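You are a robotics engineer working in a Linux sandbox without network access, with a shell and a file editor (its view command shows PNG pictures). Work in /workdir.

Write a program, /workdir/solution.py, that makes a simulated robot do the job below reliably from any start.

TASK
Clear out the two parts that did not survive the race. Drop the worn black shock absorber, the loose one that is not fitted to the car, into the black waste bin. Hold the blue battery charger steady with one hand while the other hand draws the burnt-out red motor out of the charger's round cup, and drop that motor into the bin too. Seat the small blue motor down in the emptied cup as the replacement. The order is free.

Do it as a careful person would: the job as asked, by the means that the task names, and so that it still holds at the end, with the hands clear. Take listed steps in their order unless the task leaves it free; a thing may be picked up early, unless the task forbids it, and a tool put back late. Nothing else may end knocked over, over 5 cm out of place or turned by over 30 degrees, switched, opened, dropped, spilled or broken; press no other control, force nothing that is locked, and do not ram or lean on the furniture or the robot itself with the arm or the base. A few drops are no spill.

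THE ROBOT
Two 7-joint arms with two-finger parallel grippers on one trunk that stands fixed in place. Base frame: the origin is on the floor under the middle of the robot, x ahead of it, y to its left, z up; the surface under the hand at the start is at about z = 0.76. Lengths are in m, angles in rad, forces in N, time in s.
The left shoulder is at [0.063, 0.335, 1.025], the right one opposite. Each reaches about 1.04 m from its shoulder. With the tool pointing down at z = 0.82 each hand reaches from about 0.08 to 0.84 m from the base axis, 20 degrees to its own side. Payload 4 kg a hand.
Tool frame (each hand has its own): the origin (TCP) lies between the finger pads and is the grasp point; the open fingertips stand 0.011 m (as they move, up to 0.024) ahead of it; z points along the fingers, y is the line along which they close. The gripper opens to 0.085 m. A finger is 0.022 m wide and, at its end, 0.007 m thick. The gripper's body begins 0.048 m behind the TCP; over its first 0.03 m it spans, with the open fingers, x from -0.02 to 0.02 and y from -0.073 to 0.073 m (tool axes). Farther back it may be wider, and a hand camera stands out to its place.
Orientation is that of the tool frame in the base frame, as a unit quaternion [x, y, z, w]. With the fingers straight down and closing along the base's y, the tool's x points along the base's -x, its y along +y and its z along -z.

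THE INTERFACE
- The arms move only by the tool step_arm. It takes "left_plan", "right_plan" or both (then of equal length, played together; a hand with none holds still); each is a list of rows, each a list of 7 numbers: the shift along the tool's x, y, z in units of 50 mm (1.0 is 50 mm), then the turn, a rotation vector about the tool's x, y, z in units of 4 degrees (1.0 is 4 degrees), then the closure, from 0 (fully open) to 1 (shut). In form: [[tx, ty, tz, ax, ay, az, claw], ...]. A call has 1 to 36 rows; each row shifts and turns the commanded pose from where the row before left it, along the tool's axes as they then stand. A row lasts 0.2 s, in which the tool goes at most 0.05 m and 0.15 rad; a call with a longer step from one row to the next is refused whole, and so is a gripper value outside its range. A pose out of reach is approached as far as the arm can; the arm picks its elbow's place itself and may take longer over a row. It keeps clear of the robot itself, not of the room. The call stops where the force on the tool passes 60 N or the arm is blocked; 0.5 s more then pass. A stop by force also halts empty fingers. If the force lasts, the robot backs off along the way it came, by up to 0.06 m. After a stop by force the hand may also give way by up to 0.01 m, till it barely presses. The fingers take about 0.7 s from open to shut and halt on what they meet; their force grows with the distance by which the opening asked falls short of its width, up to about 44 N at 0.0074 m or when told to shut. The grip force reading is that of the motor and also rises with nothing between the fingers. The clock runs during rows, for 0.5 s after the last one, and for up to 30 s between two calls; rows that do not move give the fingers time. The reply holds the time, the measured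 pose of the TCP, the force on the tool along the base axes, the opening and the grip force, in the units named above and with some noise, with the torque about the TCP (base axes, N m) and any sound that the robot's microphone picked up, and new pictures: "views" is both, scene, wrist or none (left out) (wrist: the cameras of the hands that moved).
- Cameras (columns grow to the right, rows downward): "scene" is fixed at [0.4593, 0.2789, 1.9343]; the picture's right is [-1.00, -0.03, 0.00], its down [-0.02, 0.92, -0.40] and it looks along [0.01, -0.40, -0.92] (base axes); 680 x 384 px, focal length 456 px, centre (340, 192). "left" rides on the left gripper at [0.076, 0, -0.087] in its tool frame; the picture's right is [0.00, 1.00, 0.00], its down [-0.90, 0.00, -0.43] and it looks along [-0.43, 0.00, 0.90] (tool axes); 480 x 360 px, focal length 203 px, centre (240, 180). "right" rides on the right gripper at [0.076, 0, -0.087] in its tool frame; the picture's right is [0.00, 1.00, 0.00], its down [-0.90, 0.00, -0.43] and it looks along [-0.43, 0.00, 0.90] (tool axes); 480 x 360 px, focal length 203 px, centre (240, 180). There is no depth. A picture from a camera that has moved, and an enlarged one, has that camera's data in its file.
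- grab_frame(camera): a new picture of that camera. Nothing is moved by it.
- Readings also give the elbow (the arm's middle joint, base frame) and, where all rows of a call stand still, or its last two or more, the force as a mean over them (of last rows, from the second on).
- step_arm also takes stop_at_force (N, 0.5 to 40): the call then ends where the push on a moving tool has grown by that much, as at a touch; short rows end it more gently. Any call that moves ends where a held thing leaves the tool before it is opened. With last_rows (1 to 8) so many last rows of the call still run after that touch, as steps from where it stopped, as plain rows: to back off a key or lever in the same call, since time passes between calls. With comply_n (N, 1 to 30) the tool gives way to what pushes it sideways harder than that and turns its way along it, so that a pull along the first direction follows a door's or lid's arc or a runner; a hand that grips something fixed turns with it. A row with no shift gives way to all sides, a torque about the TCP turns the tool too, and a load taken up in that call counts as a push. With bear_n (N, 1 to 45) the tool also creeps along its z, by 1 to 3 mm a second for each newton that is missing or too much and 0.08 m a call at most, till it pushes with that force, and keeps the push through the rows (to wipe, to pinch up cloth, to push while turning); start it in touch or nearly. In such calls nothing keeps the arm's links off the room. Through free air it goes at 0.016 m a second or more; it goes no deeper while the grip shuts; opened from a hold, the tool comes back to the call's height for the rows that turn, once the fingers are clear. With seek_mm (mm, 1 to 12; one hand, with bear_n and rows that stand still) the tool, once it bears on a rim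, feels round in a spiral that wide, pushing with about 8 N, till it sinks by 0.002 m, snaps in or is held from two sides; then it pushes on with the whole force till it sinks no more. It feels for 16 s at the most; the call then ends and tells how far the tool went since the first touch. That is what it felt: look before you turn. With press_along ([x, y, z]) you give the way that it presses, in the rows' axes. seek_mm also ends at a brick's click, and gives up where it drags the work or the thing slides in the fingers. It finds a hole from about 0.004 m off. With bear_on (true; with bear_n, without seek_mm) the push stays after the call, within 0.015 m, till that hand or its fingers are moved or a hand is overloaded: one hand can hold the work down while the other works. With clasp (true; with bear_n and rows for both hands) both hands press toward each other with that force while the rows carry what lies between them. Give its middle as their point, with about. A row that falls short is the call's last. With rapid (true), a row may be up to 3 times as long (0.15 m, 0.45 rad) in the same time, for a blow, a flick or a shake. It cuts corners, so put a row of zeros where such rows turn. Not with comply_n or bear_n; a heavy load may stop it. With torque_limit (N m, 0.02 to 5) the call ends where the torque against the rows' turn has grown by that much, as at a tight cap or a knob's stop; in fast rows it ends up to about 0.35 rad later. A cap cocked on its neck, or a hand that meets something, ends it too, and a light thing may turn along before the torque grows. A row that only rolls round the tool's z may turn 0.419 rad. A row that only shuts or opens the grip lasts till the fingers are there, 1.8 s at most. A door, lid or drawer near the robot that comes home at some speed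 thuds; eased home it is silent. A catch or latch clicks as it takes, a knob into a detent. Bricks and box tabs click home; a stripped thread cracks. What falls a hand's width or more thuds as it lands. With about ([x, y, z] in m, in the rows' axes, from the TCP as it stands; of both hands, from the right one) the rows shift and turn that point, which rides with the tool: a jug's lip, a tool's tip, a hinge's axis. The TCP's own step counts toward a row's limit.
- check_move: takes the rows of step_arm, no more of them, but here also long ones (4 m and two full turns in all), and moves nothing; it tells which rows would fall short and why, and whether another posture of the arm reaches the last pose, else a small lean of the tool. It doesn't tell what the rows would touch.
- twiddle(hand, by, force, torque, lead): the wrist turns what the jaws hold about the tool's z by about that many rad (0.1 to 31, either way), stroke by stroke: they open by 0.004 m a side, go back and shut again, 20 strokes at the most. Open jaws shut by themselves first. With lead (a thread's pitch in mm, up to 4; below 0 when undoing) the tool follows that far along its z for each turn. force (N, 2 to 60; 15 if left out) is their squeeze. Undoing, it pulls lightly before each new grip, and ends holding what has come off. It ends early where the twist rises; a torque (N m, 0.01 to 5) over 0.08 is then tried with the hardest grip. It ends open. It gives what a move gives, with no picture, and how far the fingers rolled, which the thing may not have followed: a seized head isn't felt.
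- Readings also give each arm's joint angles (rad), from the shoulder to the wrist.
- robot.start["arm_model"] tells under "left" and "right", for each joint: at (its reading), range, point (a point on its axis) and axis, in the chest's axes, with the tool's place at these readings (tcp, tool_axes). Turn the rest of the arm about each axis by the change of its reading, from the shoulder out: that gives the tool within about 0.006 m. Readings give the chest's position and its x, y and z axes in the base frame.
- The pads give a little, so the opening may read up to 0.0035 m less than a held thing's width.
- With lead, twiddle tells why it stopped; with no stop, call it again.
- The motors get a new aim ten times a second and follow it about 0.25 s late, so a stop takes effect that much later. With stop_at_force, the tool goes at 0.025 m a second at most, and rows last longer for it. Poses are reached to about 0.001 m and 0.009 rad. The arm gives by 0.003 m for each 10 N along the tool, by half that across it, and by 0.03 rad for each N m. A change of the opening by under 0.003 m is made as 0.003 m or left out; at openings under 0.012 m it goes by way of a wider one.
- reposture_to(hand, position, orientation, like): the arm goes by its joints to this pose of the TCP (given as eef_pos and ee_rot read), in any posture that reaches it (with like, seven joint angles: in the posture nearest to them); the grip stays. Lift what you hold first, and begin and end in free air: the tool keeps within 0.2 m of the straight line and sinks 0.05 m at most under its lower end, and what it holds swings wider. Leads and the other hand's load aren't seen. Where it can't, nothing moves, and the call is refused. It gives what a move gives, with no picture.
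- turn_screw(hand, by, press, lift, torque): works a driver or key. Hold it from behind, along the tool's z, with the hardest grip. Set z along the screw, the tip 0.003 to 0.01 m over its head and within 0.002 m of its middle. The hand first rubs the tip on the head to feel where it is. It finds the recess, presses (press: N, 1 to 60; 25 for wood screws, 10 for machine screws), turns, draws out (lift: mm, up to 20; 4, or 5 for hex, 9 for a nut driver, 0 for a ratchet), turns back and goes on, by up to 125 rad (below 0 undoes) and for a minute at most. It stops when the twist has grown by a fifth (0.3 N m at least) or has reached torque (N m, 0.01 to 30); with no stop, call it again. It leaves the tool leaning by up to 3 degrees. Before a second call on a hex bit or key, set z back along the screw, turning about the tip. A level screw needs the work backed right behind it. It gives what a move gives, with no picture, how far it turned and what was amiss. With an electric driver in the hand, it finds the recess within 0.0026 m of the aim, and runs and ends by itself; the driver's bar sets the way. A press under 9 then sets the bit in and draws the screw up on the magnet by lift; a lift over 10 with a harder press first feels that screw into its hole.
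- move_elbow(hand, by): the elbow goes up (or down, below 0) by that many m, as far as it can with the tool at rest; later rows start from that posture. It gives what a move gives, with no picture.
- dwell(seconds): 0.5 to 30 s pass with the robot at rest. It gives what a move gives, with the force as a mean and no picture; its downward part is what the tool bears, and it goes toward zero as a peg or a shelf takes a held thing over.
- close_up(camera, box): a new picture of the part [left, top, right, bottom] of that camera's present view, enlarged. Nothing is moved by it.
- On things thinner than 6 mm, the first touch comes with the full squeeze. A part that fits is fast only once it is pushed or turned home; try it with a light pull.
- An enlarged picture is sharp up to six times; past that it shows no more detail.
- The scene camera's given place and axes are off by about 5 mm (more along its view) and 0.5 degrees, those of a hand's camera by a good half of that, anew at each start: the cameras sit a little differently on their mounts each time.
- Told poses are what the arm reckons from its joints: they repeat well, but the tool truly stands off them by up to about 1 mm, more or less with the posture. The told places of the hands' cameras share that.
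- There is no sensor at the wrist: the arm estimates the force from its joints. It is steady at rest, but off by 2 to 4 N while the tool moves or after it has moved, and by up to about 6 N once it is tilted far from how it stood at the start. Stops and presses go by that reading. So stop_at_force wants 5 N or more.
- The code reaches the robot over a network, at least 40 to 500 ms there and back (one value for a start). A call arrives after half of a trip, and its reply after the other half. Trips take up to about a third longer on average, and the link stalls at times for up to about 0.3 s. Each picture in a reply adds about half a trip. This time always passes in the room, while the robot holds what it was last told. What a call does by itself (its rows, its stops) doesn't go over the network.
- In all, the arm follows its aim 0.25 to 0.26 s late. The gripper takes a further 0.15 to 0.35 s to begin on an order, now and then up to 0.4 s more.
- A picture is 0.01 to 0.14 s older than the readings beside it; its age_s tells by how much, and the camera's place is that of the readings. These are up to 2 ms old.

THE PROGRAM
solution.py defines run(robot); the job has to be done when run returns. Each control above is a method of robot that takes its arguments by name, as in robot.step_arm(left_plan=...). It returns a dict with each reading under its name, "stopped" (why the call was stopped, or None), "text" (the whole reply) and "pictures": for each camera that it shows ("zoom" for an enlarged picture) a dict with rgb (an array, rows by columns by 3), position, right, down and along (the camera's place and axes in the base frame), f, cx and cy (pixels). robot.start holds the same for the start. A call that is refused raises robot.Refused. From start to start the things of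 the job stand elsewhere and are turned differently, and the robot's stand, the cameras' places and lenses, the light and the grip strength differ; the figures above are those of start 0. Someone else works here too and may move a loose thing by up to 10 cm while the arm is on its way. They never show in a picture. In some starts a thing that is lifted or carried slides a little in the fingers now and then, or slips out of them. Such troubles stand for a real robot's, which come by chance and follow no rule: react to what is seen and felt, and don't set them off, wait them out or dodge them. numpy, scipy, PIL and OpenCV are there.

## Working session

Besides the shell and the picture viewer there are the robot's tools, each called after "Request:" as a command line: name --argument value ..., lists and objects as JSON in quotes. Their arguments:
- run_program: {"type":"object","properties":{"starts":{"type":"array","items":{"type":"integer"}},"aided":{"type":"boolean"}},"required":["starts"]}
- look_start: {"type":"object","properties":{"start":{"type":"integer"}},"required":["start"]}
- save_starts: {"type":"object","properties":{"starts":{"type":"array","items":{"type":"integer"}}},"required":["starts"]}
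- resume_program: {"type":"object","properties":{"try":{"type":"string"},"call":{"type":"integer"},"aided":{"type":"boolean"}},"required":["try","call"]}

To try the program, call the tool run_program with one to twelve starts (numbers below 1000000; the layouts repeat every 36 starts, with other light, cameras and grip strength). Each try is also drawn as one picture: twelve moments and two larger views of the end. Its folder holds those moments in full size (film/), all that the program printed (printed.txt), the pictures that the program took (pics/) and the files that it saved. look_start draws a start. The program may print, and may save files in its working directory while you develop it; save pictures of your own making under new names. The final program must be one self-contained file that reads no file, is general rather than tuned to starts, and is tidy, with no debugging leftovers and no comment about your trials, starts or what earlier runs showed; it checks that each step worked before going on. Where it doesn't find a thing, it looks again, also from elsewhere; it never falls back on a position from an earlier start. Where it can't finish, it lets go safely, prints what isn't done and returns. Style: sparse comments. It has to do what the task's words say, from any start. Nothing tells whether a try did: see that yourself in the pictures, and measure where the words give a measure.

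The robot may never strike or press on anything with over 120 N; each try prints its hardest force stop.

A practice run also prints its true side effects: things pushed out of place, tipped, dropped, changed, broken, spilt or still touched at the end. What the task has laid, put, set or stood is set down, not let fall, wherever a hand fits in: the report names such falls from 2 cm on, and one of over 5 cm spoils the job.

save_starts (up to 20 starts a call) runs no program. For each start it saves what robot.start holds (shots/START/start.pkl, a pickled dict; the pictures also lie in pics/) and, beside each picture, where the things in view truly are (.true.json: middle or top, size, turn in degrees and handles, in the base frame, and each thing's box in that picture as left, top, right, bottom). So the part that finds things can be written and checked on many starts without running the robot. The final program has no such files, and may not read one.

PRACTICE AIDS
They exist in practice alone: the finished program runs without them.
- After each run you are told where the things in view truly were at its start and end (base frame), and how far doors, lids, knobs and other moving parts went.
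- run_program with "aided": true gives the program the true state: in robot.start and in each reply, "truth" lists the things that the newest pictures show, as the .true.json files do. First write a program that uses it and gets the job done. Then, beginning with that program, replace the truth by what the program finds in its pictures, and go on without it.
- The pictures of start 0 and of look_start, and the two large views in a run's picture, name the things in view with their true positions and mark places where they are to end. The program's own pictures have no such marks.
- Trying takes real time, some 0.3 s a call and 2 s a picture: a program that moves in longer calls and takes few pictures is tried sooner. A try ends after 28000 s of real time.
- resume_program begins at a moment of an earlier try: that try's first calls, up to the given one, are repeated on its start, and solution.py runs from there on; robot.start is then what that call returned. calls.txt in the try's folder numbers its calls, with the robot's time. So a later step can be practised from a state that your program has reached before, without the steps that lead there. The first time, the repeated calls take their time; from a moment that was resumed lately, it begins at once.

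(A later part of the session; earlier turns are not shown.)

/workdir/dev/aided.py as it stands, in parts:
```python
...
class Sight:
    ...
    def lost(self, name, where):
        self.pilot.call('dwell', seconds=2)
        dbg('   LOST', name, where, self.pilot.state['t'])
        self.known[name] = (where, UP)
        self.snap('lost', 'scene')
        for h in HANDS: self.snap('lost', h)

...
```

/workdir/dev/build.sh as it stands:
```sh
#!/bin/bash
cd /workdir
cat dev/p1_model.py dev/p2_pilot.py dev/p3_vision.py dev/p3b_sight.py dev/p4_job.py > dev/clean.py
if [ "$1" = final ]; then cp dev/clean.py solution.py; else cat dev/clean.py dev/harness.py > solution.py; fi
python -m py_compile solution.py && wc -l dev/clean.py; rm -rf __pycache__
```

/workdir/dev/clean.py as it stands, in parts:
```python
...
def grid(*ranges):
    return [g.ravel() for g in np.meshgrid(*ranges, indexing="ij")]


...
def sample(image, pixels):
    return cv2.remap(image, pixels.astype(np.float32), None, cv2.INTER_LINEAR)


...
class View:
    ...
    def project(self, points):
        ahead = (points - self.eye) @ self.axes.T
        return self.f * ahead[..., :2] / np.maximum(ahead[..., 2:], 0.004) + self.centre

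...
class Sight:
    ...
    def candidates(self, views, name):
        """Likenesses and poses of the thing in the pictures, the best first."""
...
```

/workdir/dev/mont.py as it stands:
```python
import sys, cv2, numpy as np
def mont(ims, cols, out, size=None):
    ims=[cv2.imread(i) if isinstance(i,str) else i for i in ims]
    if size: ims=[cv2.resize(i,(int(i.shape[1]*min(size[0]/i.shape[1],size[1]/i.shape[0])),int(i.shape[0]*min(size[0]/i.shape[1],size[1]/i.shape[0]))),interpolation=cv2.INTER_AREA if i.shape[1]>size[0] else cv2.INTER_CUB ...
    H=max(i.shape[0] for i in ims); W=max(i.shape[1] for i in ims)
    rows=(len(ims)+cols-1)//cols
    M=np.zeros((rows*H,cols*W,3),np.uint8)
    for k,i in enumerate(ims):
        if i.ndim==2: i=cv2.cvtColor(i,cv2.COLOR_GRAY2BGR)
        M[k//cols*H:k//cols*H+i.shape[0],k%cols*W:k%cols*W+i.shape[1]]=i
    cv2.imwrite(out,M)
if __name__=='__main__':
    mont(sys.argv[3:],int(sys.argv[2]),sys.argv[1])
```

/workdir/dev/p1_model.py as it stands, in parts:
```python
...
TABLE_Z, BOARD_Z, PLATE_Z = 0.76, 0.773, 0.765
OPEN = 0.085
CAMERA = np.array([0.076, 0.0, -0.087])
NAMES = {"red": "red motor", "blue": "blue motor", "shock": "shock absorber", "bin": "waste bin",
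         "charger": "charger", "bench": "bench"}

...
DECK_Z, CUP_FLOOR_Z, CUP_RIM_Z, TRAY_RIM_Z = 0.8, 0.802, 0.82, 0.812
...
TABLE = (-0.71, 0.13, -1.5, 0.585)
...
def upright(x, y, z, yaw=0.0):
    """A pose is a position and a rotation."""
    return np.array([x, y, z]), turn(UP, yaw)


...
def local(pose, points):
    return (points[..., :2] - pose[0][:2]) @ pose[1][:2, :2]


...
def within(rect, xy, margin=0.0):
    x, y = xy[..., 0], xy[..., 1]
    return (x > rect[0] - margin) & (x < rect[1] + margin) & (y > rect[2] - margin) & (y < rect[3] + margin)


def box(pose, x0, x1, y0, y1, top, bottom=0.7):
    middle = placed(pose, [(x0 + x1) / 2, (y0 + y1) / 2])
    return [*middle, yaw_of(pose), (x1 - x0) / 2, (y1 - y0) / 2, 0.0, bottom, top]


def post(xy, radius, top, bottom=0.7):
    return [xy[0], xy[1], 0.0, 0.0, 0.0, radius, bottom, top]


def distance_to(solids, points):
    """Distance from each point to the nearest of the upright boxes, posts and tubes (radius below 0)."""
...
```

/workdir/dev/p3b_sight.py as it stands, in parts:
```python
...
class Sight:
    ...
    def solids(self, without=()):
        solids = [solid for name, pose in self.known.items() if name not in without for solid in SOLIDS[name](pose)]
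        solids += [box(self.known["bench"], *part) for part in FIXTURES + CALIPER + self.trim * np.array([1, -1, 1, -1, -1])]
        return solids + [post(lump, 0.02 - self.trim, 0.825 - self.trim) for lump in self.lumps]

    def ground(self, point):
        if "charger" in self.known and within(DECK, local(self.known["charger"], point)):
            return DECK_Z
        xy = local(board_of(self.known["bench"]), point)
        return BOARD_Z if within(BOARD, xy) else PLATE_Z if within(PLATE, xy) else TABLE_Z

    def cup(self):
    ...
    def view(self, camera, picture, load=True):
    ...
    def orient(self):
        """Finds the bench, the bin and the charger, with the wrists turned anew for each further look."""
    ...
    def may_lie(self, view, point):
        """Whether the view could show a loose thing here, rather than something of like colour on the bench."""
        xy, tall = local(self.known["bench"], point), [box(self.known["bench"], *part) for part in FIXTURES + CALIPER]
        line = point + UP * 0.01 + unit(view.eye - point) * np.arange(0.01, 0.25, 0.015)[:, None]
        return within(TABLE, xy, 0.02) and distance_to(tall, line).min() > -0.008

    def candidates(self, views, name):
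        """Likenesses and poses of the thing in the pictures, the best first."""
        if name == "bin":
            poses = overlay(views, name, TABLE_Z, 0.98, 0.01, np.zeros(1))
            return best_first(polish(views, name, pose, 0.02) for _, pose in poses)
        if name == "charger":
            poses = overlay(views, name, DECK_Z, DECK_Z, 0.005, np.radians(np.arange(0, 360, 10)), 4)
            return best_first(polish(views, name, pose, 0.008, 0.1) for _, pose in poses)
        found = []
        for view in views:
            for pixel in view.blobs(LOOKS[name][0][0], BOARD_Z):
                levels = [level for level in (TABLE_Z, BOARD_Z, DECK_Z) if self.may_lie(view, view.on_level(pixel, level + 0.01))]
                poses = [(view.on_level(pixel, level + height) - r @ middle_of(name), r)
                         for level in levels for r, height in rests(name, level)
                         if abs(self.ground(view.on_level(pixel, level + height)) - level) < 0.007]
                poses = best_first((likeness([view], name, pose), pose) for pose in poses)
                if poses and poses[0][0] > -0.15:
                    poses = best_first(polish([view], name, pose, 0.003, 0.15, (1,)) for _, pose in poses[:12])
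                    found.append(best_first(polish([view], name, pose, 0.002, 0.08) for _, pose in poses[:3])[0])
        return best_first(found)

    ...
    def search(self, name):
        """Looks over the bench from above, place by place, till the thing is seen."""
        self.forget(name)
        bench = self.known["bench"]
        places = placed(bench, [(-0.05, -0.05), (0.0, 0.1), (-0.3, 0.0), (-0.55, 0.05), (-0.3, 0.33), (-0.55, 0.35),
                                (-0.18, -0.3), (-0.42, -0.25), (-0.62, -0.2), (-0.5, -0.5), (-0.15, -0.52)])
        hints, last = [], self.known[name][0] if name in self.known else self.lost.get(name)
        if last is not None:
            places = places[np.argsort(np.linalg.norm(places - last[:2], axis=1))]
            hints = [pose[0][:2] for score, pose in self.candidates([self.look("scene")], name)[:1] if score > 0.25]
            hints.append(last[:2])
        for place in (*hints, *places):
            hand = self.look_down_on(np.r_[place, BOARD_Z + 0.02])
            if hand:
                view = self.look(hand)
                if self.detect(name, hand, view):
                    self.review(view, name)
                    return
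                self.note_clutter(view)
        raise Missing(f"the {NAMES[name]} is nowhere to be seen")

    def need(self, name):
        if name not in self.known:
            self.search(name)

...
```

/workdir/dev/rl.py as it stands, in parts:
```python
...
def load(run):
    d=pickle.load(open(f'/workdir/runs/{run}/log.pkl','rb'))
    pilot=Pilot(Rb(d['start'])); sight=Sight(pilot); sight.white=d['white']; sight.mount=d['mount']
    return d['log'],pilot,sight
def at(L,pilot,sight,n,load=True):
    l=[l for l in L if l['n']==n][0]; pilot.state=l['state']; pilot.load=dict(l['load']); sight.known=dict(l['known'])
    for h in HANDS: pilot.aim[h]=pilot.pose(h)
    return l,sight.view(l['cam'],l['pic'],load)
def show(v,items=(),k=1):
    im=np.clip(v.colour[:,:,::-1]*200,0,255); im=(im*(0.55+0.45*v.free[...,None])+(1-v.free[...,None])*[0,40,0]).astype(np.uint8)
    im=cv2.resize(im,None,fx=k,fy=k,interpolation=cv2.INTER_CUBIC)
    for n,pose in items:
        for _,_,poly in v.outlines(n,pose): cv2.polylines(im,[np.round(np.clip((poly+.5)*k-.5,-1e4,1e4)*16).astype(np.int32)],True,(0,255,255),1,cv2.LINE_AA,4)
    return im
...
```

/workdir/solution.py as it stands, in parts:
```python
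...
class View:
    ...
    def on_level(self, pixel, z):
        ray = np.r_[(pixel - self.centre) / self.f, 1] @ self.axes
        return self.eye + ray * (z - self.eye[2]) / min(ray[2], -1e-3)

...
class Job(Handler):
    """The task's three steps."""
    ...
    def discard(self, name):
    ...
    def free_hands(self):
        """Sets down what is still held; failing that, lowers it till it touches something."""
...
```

View /workdir/v/a.png

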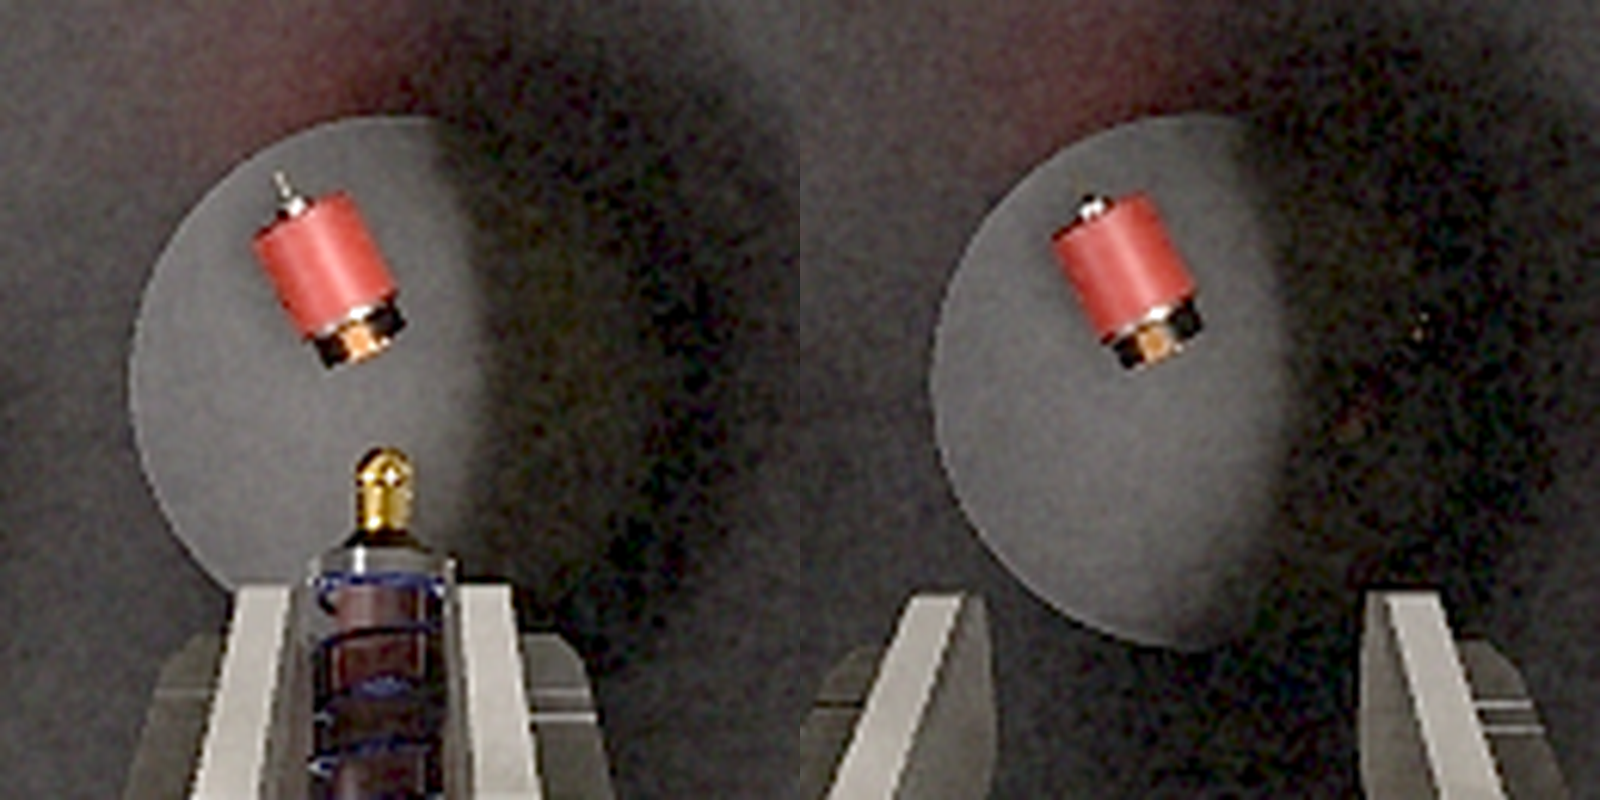

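```bash
cd /workdir/runs; cat > /workdir/dev/plate.py <<'E'
import json,sys,numpy as np,cv2,glob
from PIL import Image
def cam(f):
    j=json.load(open(f[:-3]+'json')); return j
def ortho(f,z,x0=-0.25,x1=0.45,y0=-0.6,y1=0.6,res=0.002):
    j=cam(f); im=np.asarray(Image.open(f).convert('RGB'))
    X,Y=np.meshgrid(np.arange(x1,x0,-res),np.arange(y1,y0,-res),indexing='ij')
    P=np.dstack([X,Y,0*X+z])-j['position']
    A=np.array([j['right'],j['down'],j['along']]); c=P@A.T
    px=(j['f']*c[...,:2]/np.maximum(c[...,2:],1e-3)+[j['cx']-.5,j['cy']-.5]).astype(np.float32)
    o=cv2.remap(im,px,None,cv2.INTER_LINEAR); o=(255*(o/255)**0.6).astype(np.uint8)
    for x in np.arange(-0.2,0.45,0.1):
        r=int(round((x1-x)/res)); o[r,::4]=(255,255,0); cv2.putText(o,f'{x:.1f}',(2,r-2),0,0.35,(255,255,0))
    for y in np.arange(-0.5,0.6,0.1):
        r=int(round((y1-y)/res)); o[::4,r]=(255,255,0); cv2.putText(o,f'{y:.1f}',(r+2,10),0,0.35,(255,255,0))
    cv2.putText(o,f[-28:],(300,340),0,0.4,(0,255,0))
    return o
if __name__=='__main__':
    z=float(sys.argv[1]); t=[ortho(f,z) for f in sys.argv[2:]]
    while len(t)%2: t.append(0*t[0])
    Image.fromarray(np.vstack([np.hstack(t[i:i+2]) for i in range(0,len(t),2)])).save('/workdir/v/a.png')
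E
cat 079_start890312/pics/060_right.json; python ../dev/plate.py 0.74 079_start890312/pics/{001_scene,116_scene,060_right,063_right,003_right,002_left}.png 079_start828002/pics/{077_scene,081_left}.png
```

```text
{"position": [0.3242, 0.0618, 1.0574], "right": [0.8655, -0.501, 0.0037], "down": [-0.4537, -0.7807, 0.4299], "along": [-0.2125, -0.3737, -0.9029], "f": 202.8, "cx": 240.0, "cy": 180.0, "age_s": 0.034}
```

View /workdir/v/a.png

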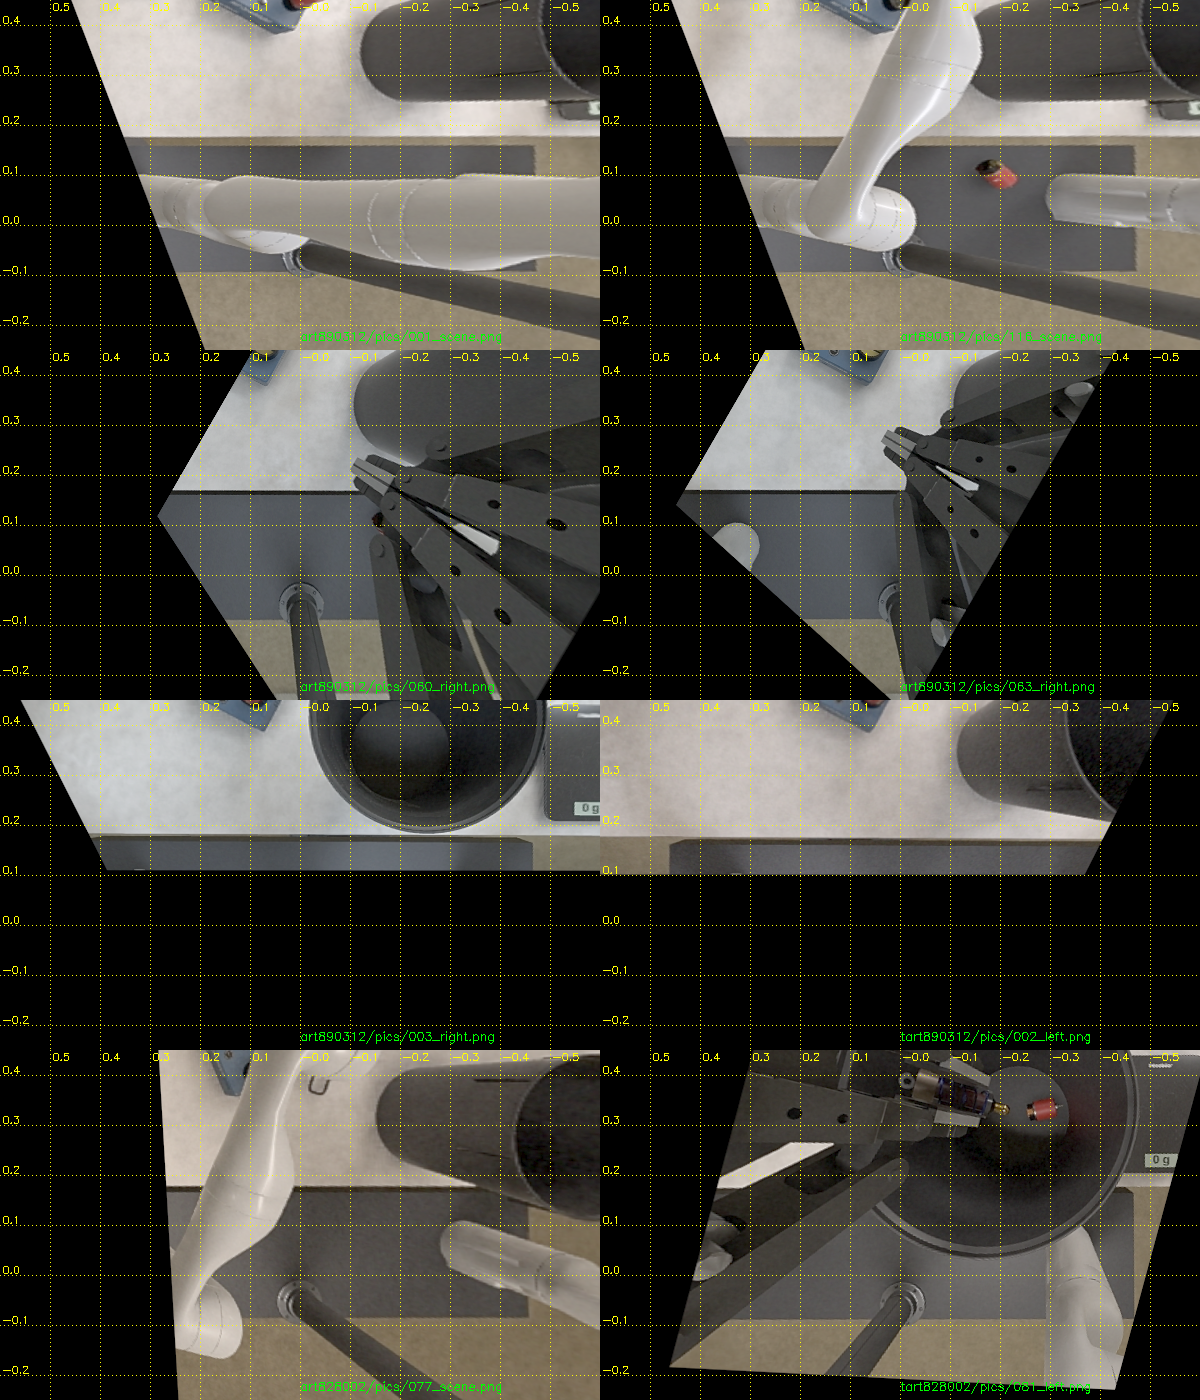

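```bash
cd /workdir; python - <<'E'
p='dev/p1_model.py'
s=open(p).read()
old='''CAMERA = np.array([0.076, 0.0, -0.087])
'''
new='''CAMERA = np.array([0.076, 0.0, -0.087])
STAND, STAND_Z = (-0.088, 0.16, -0.465, 0.465), 0.74  # the robot's own base plate, on which a fallen part may land
'''
assert old in s; s=s.replace(old,new); open(p,'w').write(s)
p='dev/p3b_sight.py'
s=open(p).read()
for old,new in [
('''        return solids + [post(lump, 0.02 - self.trim, 0.825 - self.trim) for lump in self.lumps]
''','''        solids += [post(lump, 0.02 - self.trim, 0.825 - self.trim) for lump in self.lumps]
        return solids + [box(upright(0, 0, 0), *STAND, STAND_Z)]
'''),
('''            return DECK_Z
        xy = local(board_of''','''            return DECK_Z
        if within(STAND, point):
            return STAND_Z
        xy = local(board_of'''),
('''        return within(TABLE, xy, 0.02) and distance_to(tall, line).min() > -0.008''',
'''        return (within(TABLE, xy, 0.02) or within(STAND, point)) and distance_to(tall, line).min() > -0.008'''),
('''                levels = [level for level in (TABLE_Z, BOARD_Z, DECK_Z) if self.may_lie(view, view.on_level(pixel, level + 0.01))]''',
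'''                levels = [z for z in (STAND_Z, TABLE_Z, BOARD_Z, DECK_Z) if self.may_lie(view, view.on_level(pixel, z + 0.01))]'''),
('''        if last is not None:
            places = places[''','''        if last is not None:
            places = np.vstack([places, [(0.08, -0.15), (0.08, 0.15)]])
            places = places['''),
]:
    assert old in s, old; s=s.replace(old,new)
open(p,'w').write(s)
E
dev/build.sh; cat >> solution.py <<'E'
def _run(robot):
    job = Job(robot); sight = job.sight
    sight.orient(); sight.need("charger"); sight.lost["red"] = np.array([0.33, -0.06, 1.1])
    for k in range(3):
        try:
            job.discard("red"); print("binned"); break
        except Trouble as t:
            print(repr(t)); job.free_hands()
E
cat dev/harness.py | head -70
```

```text
1982 dev/clean.py


import pickle, time, traceback, functools
DBG = open("dbg.txt", "w")
LOG = []
def dbg(*a): print(*a, file=DBG, flush=True)
def _f(v, k=3): return "[" + " ".join(f"{x:.{k}f}" for x in np.ravel(v)) + "]"
def _desc(r):
    z = r.rotation[:, 2]
    return f"{r.hand[0]} {_f(r.position)} az{np.degrees(np.arctan2(z[1], z[0])):.0f} t{np.degrees(np.arccos(min(1, -z[2]))):.0f}{'v' if r.rotation[2, 0] < -0.05 else ''} w{r.width * 1000:.0f} m{r.merit:.1f}"
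_run = run
_S = {"truth": {}, "pics": 0, "depth": 0}
def _wrap(cls, name, show=lambda *a, **k: "", res=None):
    f = getattr(cls, name)
    @functools.wraps(f)
    def g(self, *a, **k):
        pilot = getattr(self, "pilot", self)
        dbg(" " * _S["depth"] + f"{name} {show(*a, **k)} t={pilot.state['t']:.0f}")
        _S["depth"] += 1
        try:
            r = f(self, *a, **k)
            if res: dbg(" " * _S["depth"] + "->", res(self, r, *a))
            return r
        except Trouble as e:
            if not hasattr(e, "told"): dbg(" " * _S["depth"] + "!!", type(e).__name__, e); e.told = 1
            raise
        finally:
            _S["depth"] -= 1
    setattr(cls, name, g)
def _err(name, pose):
    T = _S["truth"]
    key = {"bin": "waste bin", "charger": "battery charger", "shock": "shock absorber"}.get(name, "electric motor")
    c = pose[0] + (pose[1][:, 2] * 0.027 if name in ("red", "blue") else 0)
    ts = T.get(key)
    s = f"{_f(c)} " + (f"yaw{np.degrees(yaw_of(pose)):.0f}" if name in ("bin", "charger") else f"ax{_f(pose[1][:, 2], 2)}")
    if not ts: return s
    t = min(ts, key=lambda t: np.linalg.norm(c - t["centre"]))
    e = (c - t["centre"]) * 1000
    return s + f" err{_f(e[:2] if name in ('bin', 'charger') else e, 1)} true yaw{t['yaw']:.0f} tilt{t['tilt']:.0f}"
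_call = Pilot.call
def _loud(self, tool, **a):
    try:
        r = _call(self, tool, **a)
    except NoWay as e:
        dbg("REFUSED", e, {k: _f(v) for k, v in a.items() if k in ("position", "like")}, [_f(self.joints(h)) for h in HANDS])
        raise
    if r.get("pictures"):
        _S["pics"] += 1
        for cam, pic in r["pictures"].items():
            LOG.append(dict(n=_S["pics"], cam=a.get("camera"), zoom=cam == "zoom", pic=pic, truth=r.get("truth"), known=dict(_S["job"].sight.known), clutter=(_S["job"].sight.lumps, list(_S["job"].sight.cord)), load=dict(self.load),
                            held=(_S["job"].hand, _S["job"].held, _S["job"].grasp), state={k: v for k, v in self.state.items() if k not in ("pictures", "text", "truth")}))
        now = {}
        for t in r.get("truth") or []:
            if "centre" in t: now.setdefault(t["name"], []).append(t)
        _S["truth"].update(now)
    extra = [l for l in r["text"].split("\n") if l and not l.startswith(("left_", "right_", "chest", "t:", "truth", "left joints", "right joints")) and "cx and cy" not in l]
    extra = [l[:170] for l in extra if "taken" not in l]
    if extra and not r.get("pictures"): dbg(" " * _S["depth"] + "#", tool, self.state["t"], extra)
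    return r
Pilot.call = _loud
for _n in ("discard", "pick_up", "close_in"): _wrap(Job, _n, lambda n, *a: n)
for _n in ("seat_blue", "draw_red", "throw_away", "put_down", "hover", "push_out"): _wrap(Job, _n)
_wrap(Job, "carry", res=lambda s, r, *a: f"{_f(s.pilot.aim[s.hand][0])} tilt {np.degrees(np.arccos(-s.pilot.aim[s.hand][1][2, 2].clip(-1, 1))):.0f}")
_wrap(Job, "lower_into_bin", res=lambda s, r, *a: _f(s.pilot.aim[s.hand][0]))
_wrap(Job, "lower_into_cup", res=lambda s, r, *a: f"{r} base {_f(s.pilot.pose(s.hand)[0] + s.pilot.pose(s.hand)[1] @ s.grasp[0], 4)} F{_f(s.pilot.force(s.hand), 1)}")
_wrap(Job, "pinch", lambda n, r, *a: _desc(r), lambda s, _, n, r, *a: f"width {s.pilot.width(r.hand):.4f}")
_wrap(Job, "come_to", lambda r: _desc(r))
_wrap(Pilot, "park", lambda h, *a: h)
_wrap(Sight, "search", lambda n: n)
_wrap(Sight, "orient", res=lambda s, r: f"bench {_f(s.known['bench'][0])} {np.degrees(yaw_of(s.known['bench'])):.0f} " + " ".join(_err(n, p) for n, p in s.known.items() if n != "bench"))
```

Request:
resume_program --try "079_start890312" --call 44 --aided true

```text
start 890312: the program ran to its end; ended at 156 s after 36 calls; force stops 0; side effects: none; picture: runs/080_start890312/film.png
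truly, at the start (base frame, m): shock absorber middle [0.834, -0.078, 0.781], turned -90.0 degrees; waste bin middle [0.345, -0.193, 0.895], turned -141.0 degrees; battery charger middle [0.483, 0.11, 0.79], turned -118.0 degrees; electric motor middle [0.438, 0.072, 0.829], turned -118.0 degrees; electric motor middle [0.902, 0.189, 0.8], turned -168.0 degrees; charger motor cup top [0.438, 0.072, 0.802], turned -118.0 degrees; charger mode dial middle [0.456, 0.175, 0.81], turned to 0.0 degrees (shut 0.0, open 120.0); charger start key middle [0.432, 0.131, 0.802], slid to -0.0 (shut 0.0, open 0.002)
truly, at the end (base frame, m): shock absorber middle [0.834, -0.078, 0.781], turned -90.0 degrees; waste bin middle [0.345, -0.193, 0.895], turned -141.0 degrees; battery charger middle [0.483, 0.11, 0.79], turned -118.0 degrees; electric motor middle [0.387, -0.21, 0.782], turned 122.0 degrees; electric motor middle [0.902, 0.189, 0.8], turned -168.0 degrees; charger motor cup top [0.438, 0.072, 0.802], turned -118.0 degrees; motor shaft middle [0.381, -0.214, 0.782], turned to 0.3 degrees (shut 0.0, open 360.0); charger plug middle [0.528, -0.038, 0.779], turned -87.0 degrees; battery charger cord middle [0.518, -0.04, 0.773]; spray bottle trigger middle [0.835, -0.522, 0.985], turned to -0.0 degrees (shut 0.0, open 20.0); front right car wheel middle [0.656, -0.177, 0.793], turned to -0.0 degrees (shut 0.0, open 360.0); battery pack middle [0.505, -0.57, 0.771], turned -94.0 degrees
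truly, parts that move: charger mode dial turns from 0 (shut) to 120 (open) degrees: 0 at the start, 0 to 0 on the way, 0 at the end; charger start key slides from 0 (shut) to 2 (open) mm: -0 at the start, -0 to -0 on the way, -0 at the end; front right car wheel turns from 0 (shut) to 360 (open) degrees: -0 at the start, -0 to -0 on the way, -0 at the end; front suspension arm turns from 0 (shut) to 6 (open) degrees: -0 at the start, -0 to -0 on the way, -0 at the end; front suspension arm turns from 0 (shut) to 6 (open) degrees: -0 at the start, -0 to -0 on the way, -0 at the end; front suspension arm turns from 0 (shut) to 6 (open) degrees: -0 at the start, -0 to -0 on the way, -0 at the end; front left car wheel turns from 0 (shut) to 360 (open) degrees: -0 at the start, -0 to -0 on the way, -0 at the end; motor shaft turns from 0 (shut) to 360 (open) degrees: 0.3 at the start, 0.3 to 0.3 on the way, 0.3 at the end
binned
```

```bash
cd /workdir/runs; cat 080_start890312/dbg.txt
```

```text
orient  t=90
 lumps 8 [0.492 -0.040 0.795] [0.528 -0.024 0.795] cords 72
 -> bench [0.892 0.084 0.760] 1 [0.335 -0.210 0.760] yaw0 err[-10.0 -17.0] true yaw-141 tilt0 [0.482 0.110 0.800] yaw-117 err[-1.0 0.0] true yaw-118 tilt0
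discard red t=90
 search red t=90
  look_down_on [0.330 -0.060 0.793] t=90
   park right t=98
   -> left
  = red pic6 [0.107 -0.167 0.758] ax[-0.67 -0.74 0.00] err[1.1 2.4 1.0] true yaw138 tilt90
  lumps 9 [0.480 -0.040 0.795] [0.528 -0.024 0.795] cords 72
 pick_up red t=107
  close_in red t=107
   come_to l [0.101 -0.174 0.768] az-132 t15 w60 m1.2 t=107
   = red pic8 [0.106 -0.170 0.758] ax[-0.66 -0.75 0.00] err[0.1 -0.8 1.0] true yaw138 tilt90
   come_to l [0.100 -0.177 0.768] az-132 t15 w60 m1.4 t=120
  pinch l [0.100 -0.177 0.768] az-132 t15 w60 m1.4 t=122
   -> width 0.0348
 throw_away  t=132
  carry  t=132
   park right t=132
   -> [0.335 -0.210 1.100] tilt 0
  = bin pic12 [0.345 -0.194 0.760] yaw0 err[0.0 -1.0] true yaw-141 tilt0
  lower_into_bin  t=143
   -> [0.365 -0.184 0.850]
  = bin pic13 [0.345 -0.194 0.760] yaw0 err[0.0 -1.0] true yaw-141 tilt0
end t 155.8 cpu 13
```

View /workdir/runs/080_start890312/film.png

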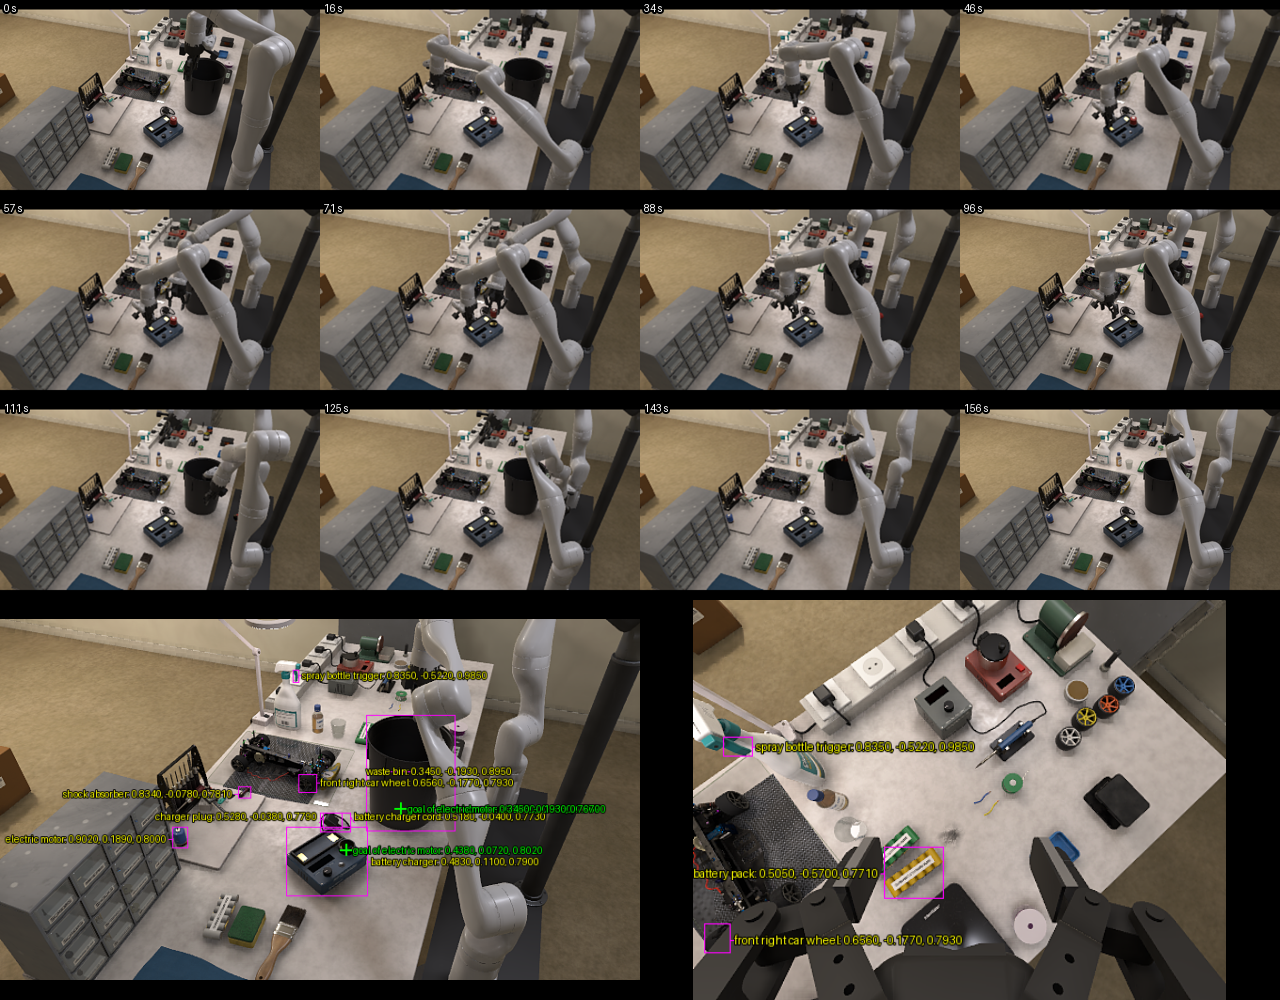

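```bash
cd /workdir; sed -i 's/0.465, 0.465), 0.74  #/0.465, 0.465), 0.739  #/' dev/p1_model.py; dev/build.sh final; cat dev/rl.py; ls runs/*/log.pkl | wc -l; ls -la runs/*/log.pkl | tail -5; df -h /workdir | tail -1
```

```text
1982 dev/clean.py
"""Replay helper: rebuild views from a run's log."""
import sys,pickle,glob; sys.path.insert(0,'/workdir/dev')
from mont import mont
exec(open('/workdir/dev/clean.py').read())
class Rb:
    def __init__(s,st): s.start=st
def load(run):
    d=pickle.load(open(f'/workdir/runs/{run}/log.pkl','rb'))
    pilot=Pilot(Rb(d['start'])); sight=Sight(pilot); sight.white=d['white']; sight.mount=d['mount']
    return d['log'],pilot,sight
def at(L,pilot,sight,n,load=True):
    l=[l for l in L if l['n']==n][0]; pilot.state=l['state']; pilot.load=dict(l['load']); sight.known=dict(l['known'])
    for h in HANDS: pilot.aim[h]=pilot.pose(h)
    return l,sight.view(l['cam'],l['pic'],load)
def show(v,items=(),k=1):
    im=np.clip(v.colour[:,:,::-1]*200,0,255); im=(im*(0.55+0.45*v.free[...,None])+(1-v.free[...,None])*[0,40,0]).astype(np.uint8)
    im=cv2.resize(im,None,fx=k,fy=k,interpolation=cv2.INTER_CUBIC)
    for n,pose in items:
        for _,_,poly in v.outlines(n,pose): cv2.polylines(im,[np.round(np.clip((poly+.5)*k-.5,-1e4,1e4)*16).astype(np.int32)],True,(0,255,255),1,cv2.LINE_AA,4)
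    return im
if __name__=='__main__':
    ims=[]
    for a in sys.argv[1:]:
        if '_' in a: L,pilot,sight=load(a+'/..' if False else a); tag=a; continue
        l,v=at(L,pilot,sight,int(a))
        im=show(v,[(n,p) for n,p in l['known'].items() if n in(('red','blue','shock','bin') if 'B' in sys.argv[0:1]+[__import__('os').environ.get('B','')] else ('red','blue','shock'))]); cv2.putText(im,f'{tag} {a}',(3,14),0,0.5,(0,0,255),1); ims.append(cv2.resize(im,(480,360)))
    while len(ims)%3 and len(ims)>3: ims.append(ims[0]*0)
    cv2.imwrite('/workdir/v/rl.png',np.vstack([np.hstack(ims[i:i+3]) for i in range(0,len(ims),3)]))
139
-rw-r--r-- 1 agent agent 24018236 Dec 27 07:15 runs/069_start911015/log.pkl
-rw-r--r-- 1 agent agent 27784626 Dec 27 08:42 runs/075_start890310/log.pkl
-rw-r--r-- 1 agent agent  6822098 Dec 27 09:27 runs/077_start890311/log.pkl
-rw-r--r-- 1 agent agent 17562216 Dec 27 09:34 runs/078_start890311/log.pkl
-rw-r--r-- 1 agent agent  7617672 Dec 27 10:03 runs/080_start890312/log.pkl
/dev/vda        252G  9.2G   73G  12% /
```

```bash
cd /workdir/runs; cat > ../dev/q40.py <<'E'
import sys; sys.path.insert(0,'/workdir/dev')
from rl import *
n=0; hits=[]
for f in sorted(glob.glob('*/log.pkl'))[::-1][int(sys.argv[1])::2][:45]:
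    run=f.split('/')[0]
    try: L,pilot,sight=load(run)
    except Exception as e: continue
    for l in L:
        if l['zoom'] or 'bench' not in l['known'] or 'load' not in l: continue
        try: l,v=at(L,pilot,sight,l['n'])
        except Exception as e: continue
        pts=np.transpose(grid(np.arange(-0.08,0.16,0.04),np.arange(-0.44,0.46,0.04),[0.74]))
        if (sample(v.free,v.project(pts)[None])>0.9).mean()<0.1: continue
        n+=1
        sight.may_lie=lambda view,p: within(STAND,p)
        for name in ('red','blue','shock'):
            for s,p in sight.candidates([v],name)[:1]:
                if s>0.1: print(run,l['n'],l['cam'],name,round(s,2),p[0].round(3),flush=True)
print('views',n)
E
(timeout 500 python ../dev/q40.py 0 > /tmp/o0.txt 2>&1 &) ; timeout 500 python ../dev/q40.py 1 > /tmp/o1.txt 2>&1; sleep 5; cat /tmp/o0.txt /tmp/o1.txt | head -60
```

```text
080_start890312 5 left red 0.73 [ 0.125 -0.147  0.757]
080_start890312 7 left red 0.8 [ 0.124 -0.149  0.757]
080_start890312 9 left red 0.79 [ 0.125 -0.149  0.757]
080_start890312 10 left red 0.81 [ 0.124 -0.148  0.757]
028_start7 14 left shock 0.3 [ 0.151 -0.245  0.747]
views 310
034_start148 24 right shock 0.11 [ 0.044 -0.353  0.747]
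029_start111 18 left shock 0.11 [ 0.13  -0.231  0.747]
028_start2 11 left shock 0.5 [ 0.127 -0.195  0.747]
views 312
```

```bash
cd /workdir/runs; cat > ../dev/q41.py <<'E'
import sys; sys.path.insert(0,'/workdir/dev')
from rl import *
ims=[]
for run,n in (('028_start7',14),('028_start2',11)):
    L,pilot,sight=load(run); l,v=at(L,pilot,sight,n); sight.may_lie=lambda view,p: within(STAND,p)
    ims.append(show(v,[('shock',sight.candidates([v],'shock')[0][1])],2)); print(l['held'][:2])
cv2.imwrite('/workdir/v/a.png',np.hstack(ims))
E
python ../dev/q41.py
```

```text
('left', 'shock')
('left', 'shock')
```

View /workdir/v/a.png

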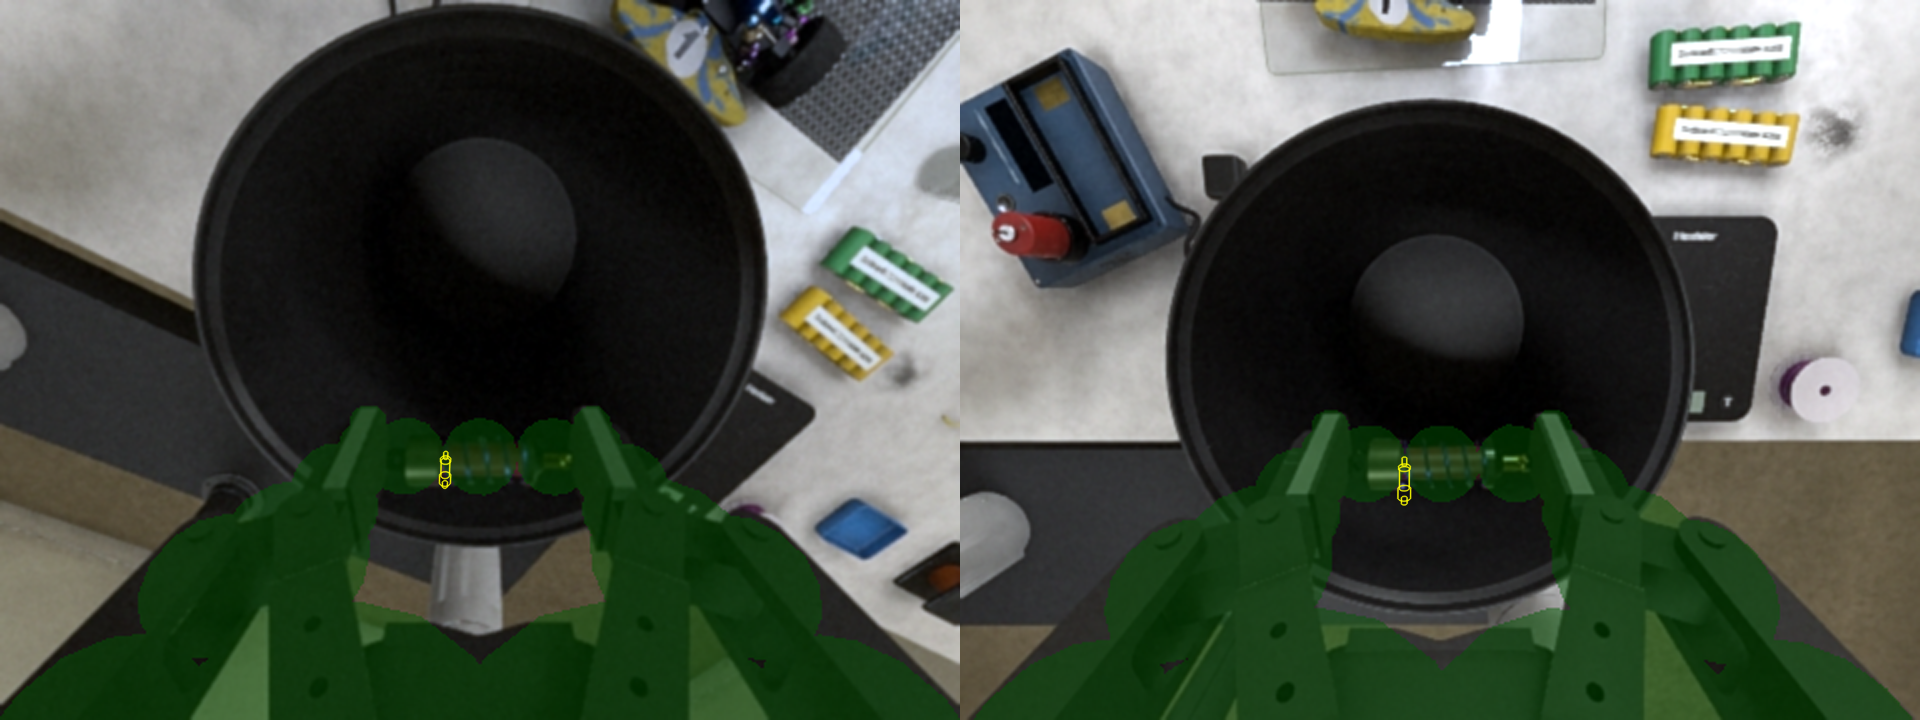

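```bash
cd /workdir; cmp solution.py dev/clean.py && cp solution.py dev/final_081.py; cat > dev/fresh.py <<'E'
import sys,os,random
used={int(d.split('start')[-1]) for d in os.listdir('/workdir/runs')}|{int(d) for d in os.listdir('/workdir/shots') if d.isdigit()}
out=[]
for L in eval(sys.argv[1]):
    while (s:=36*random.randrange(100,27000)+L) in used: pass
    out.append(s)
print(out)
E
python dev/fresh.py 'range(0,36,3)'
```

```text
[529812, 760971, 35934, 544833, 361668, 822435, 202374, 187113, 665196, 602343, 479622, 44097]
```

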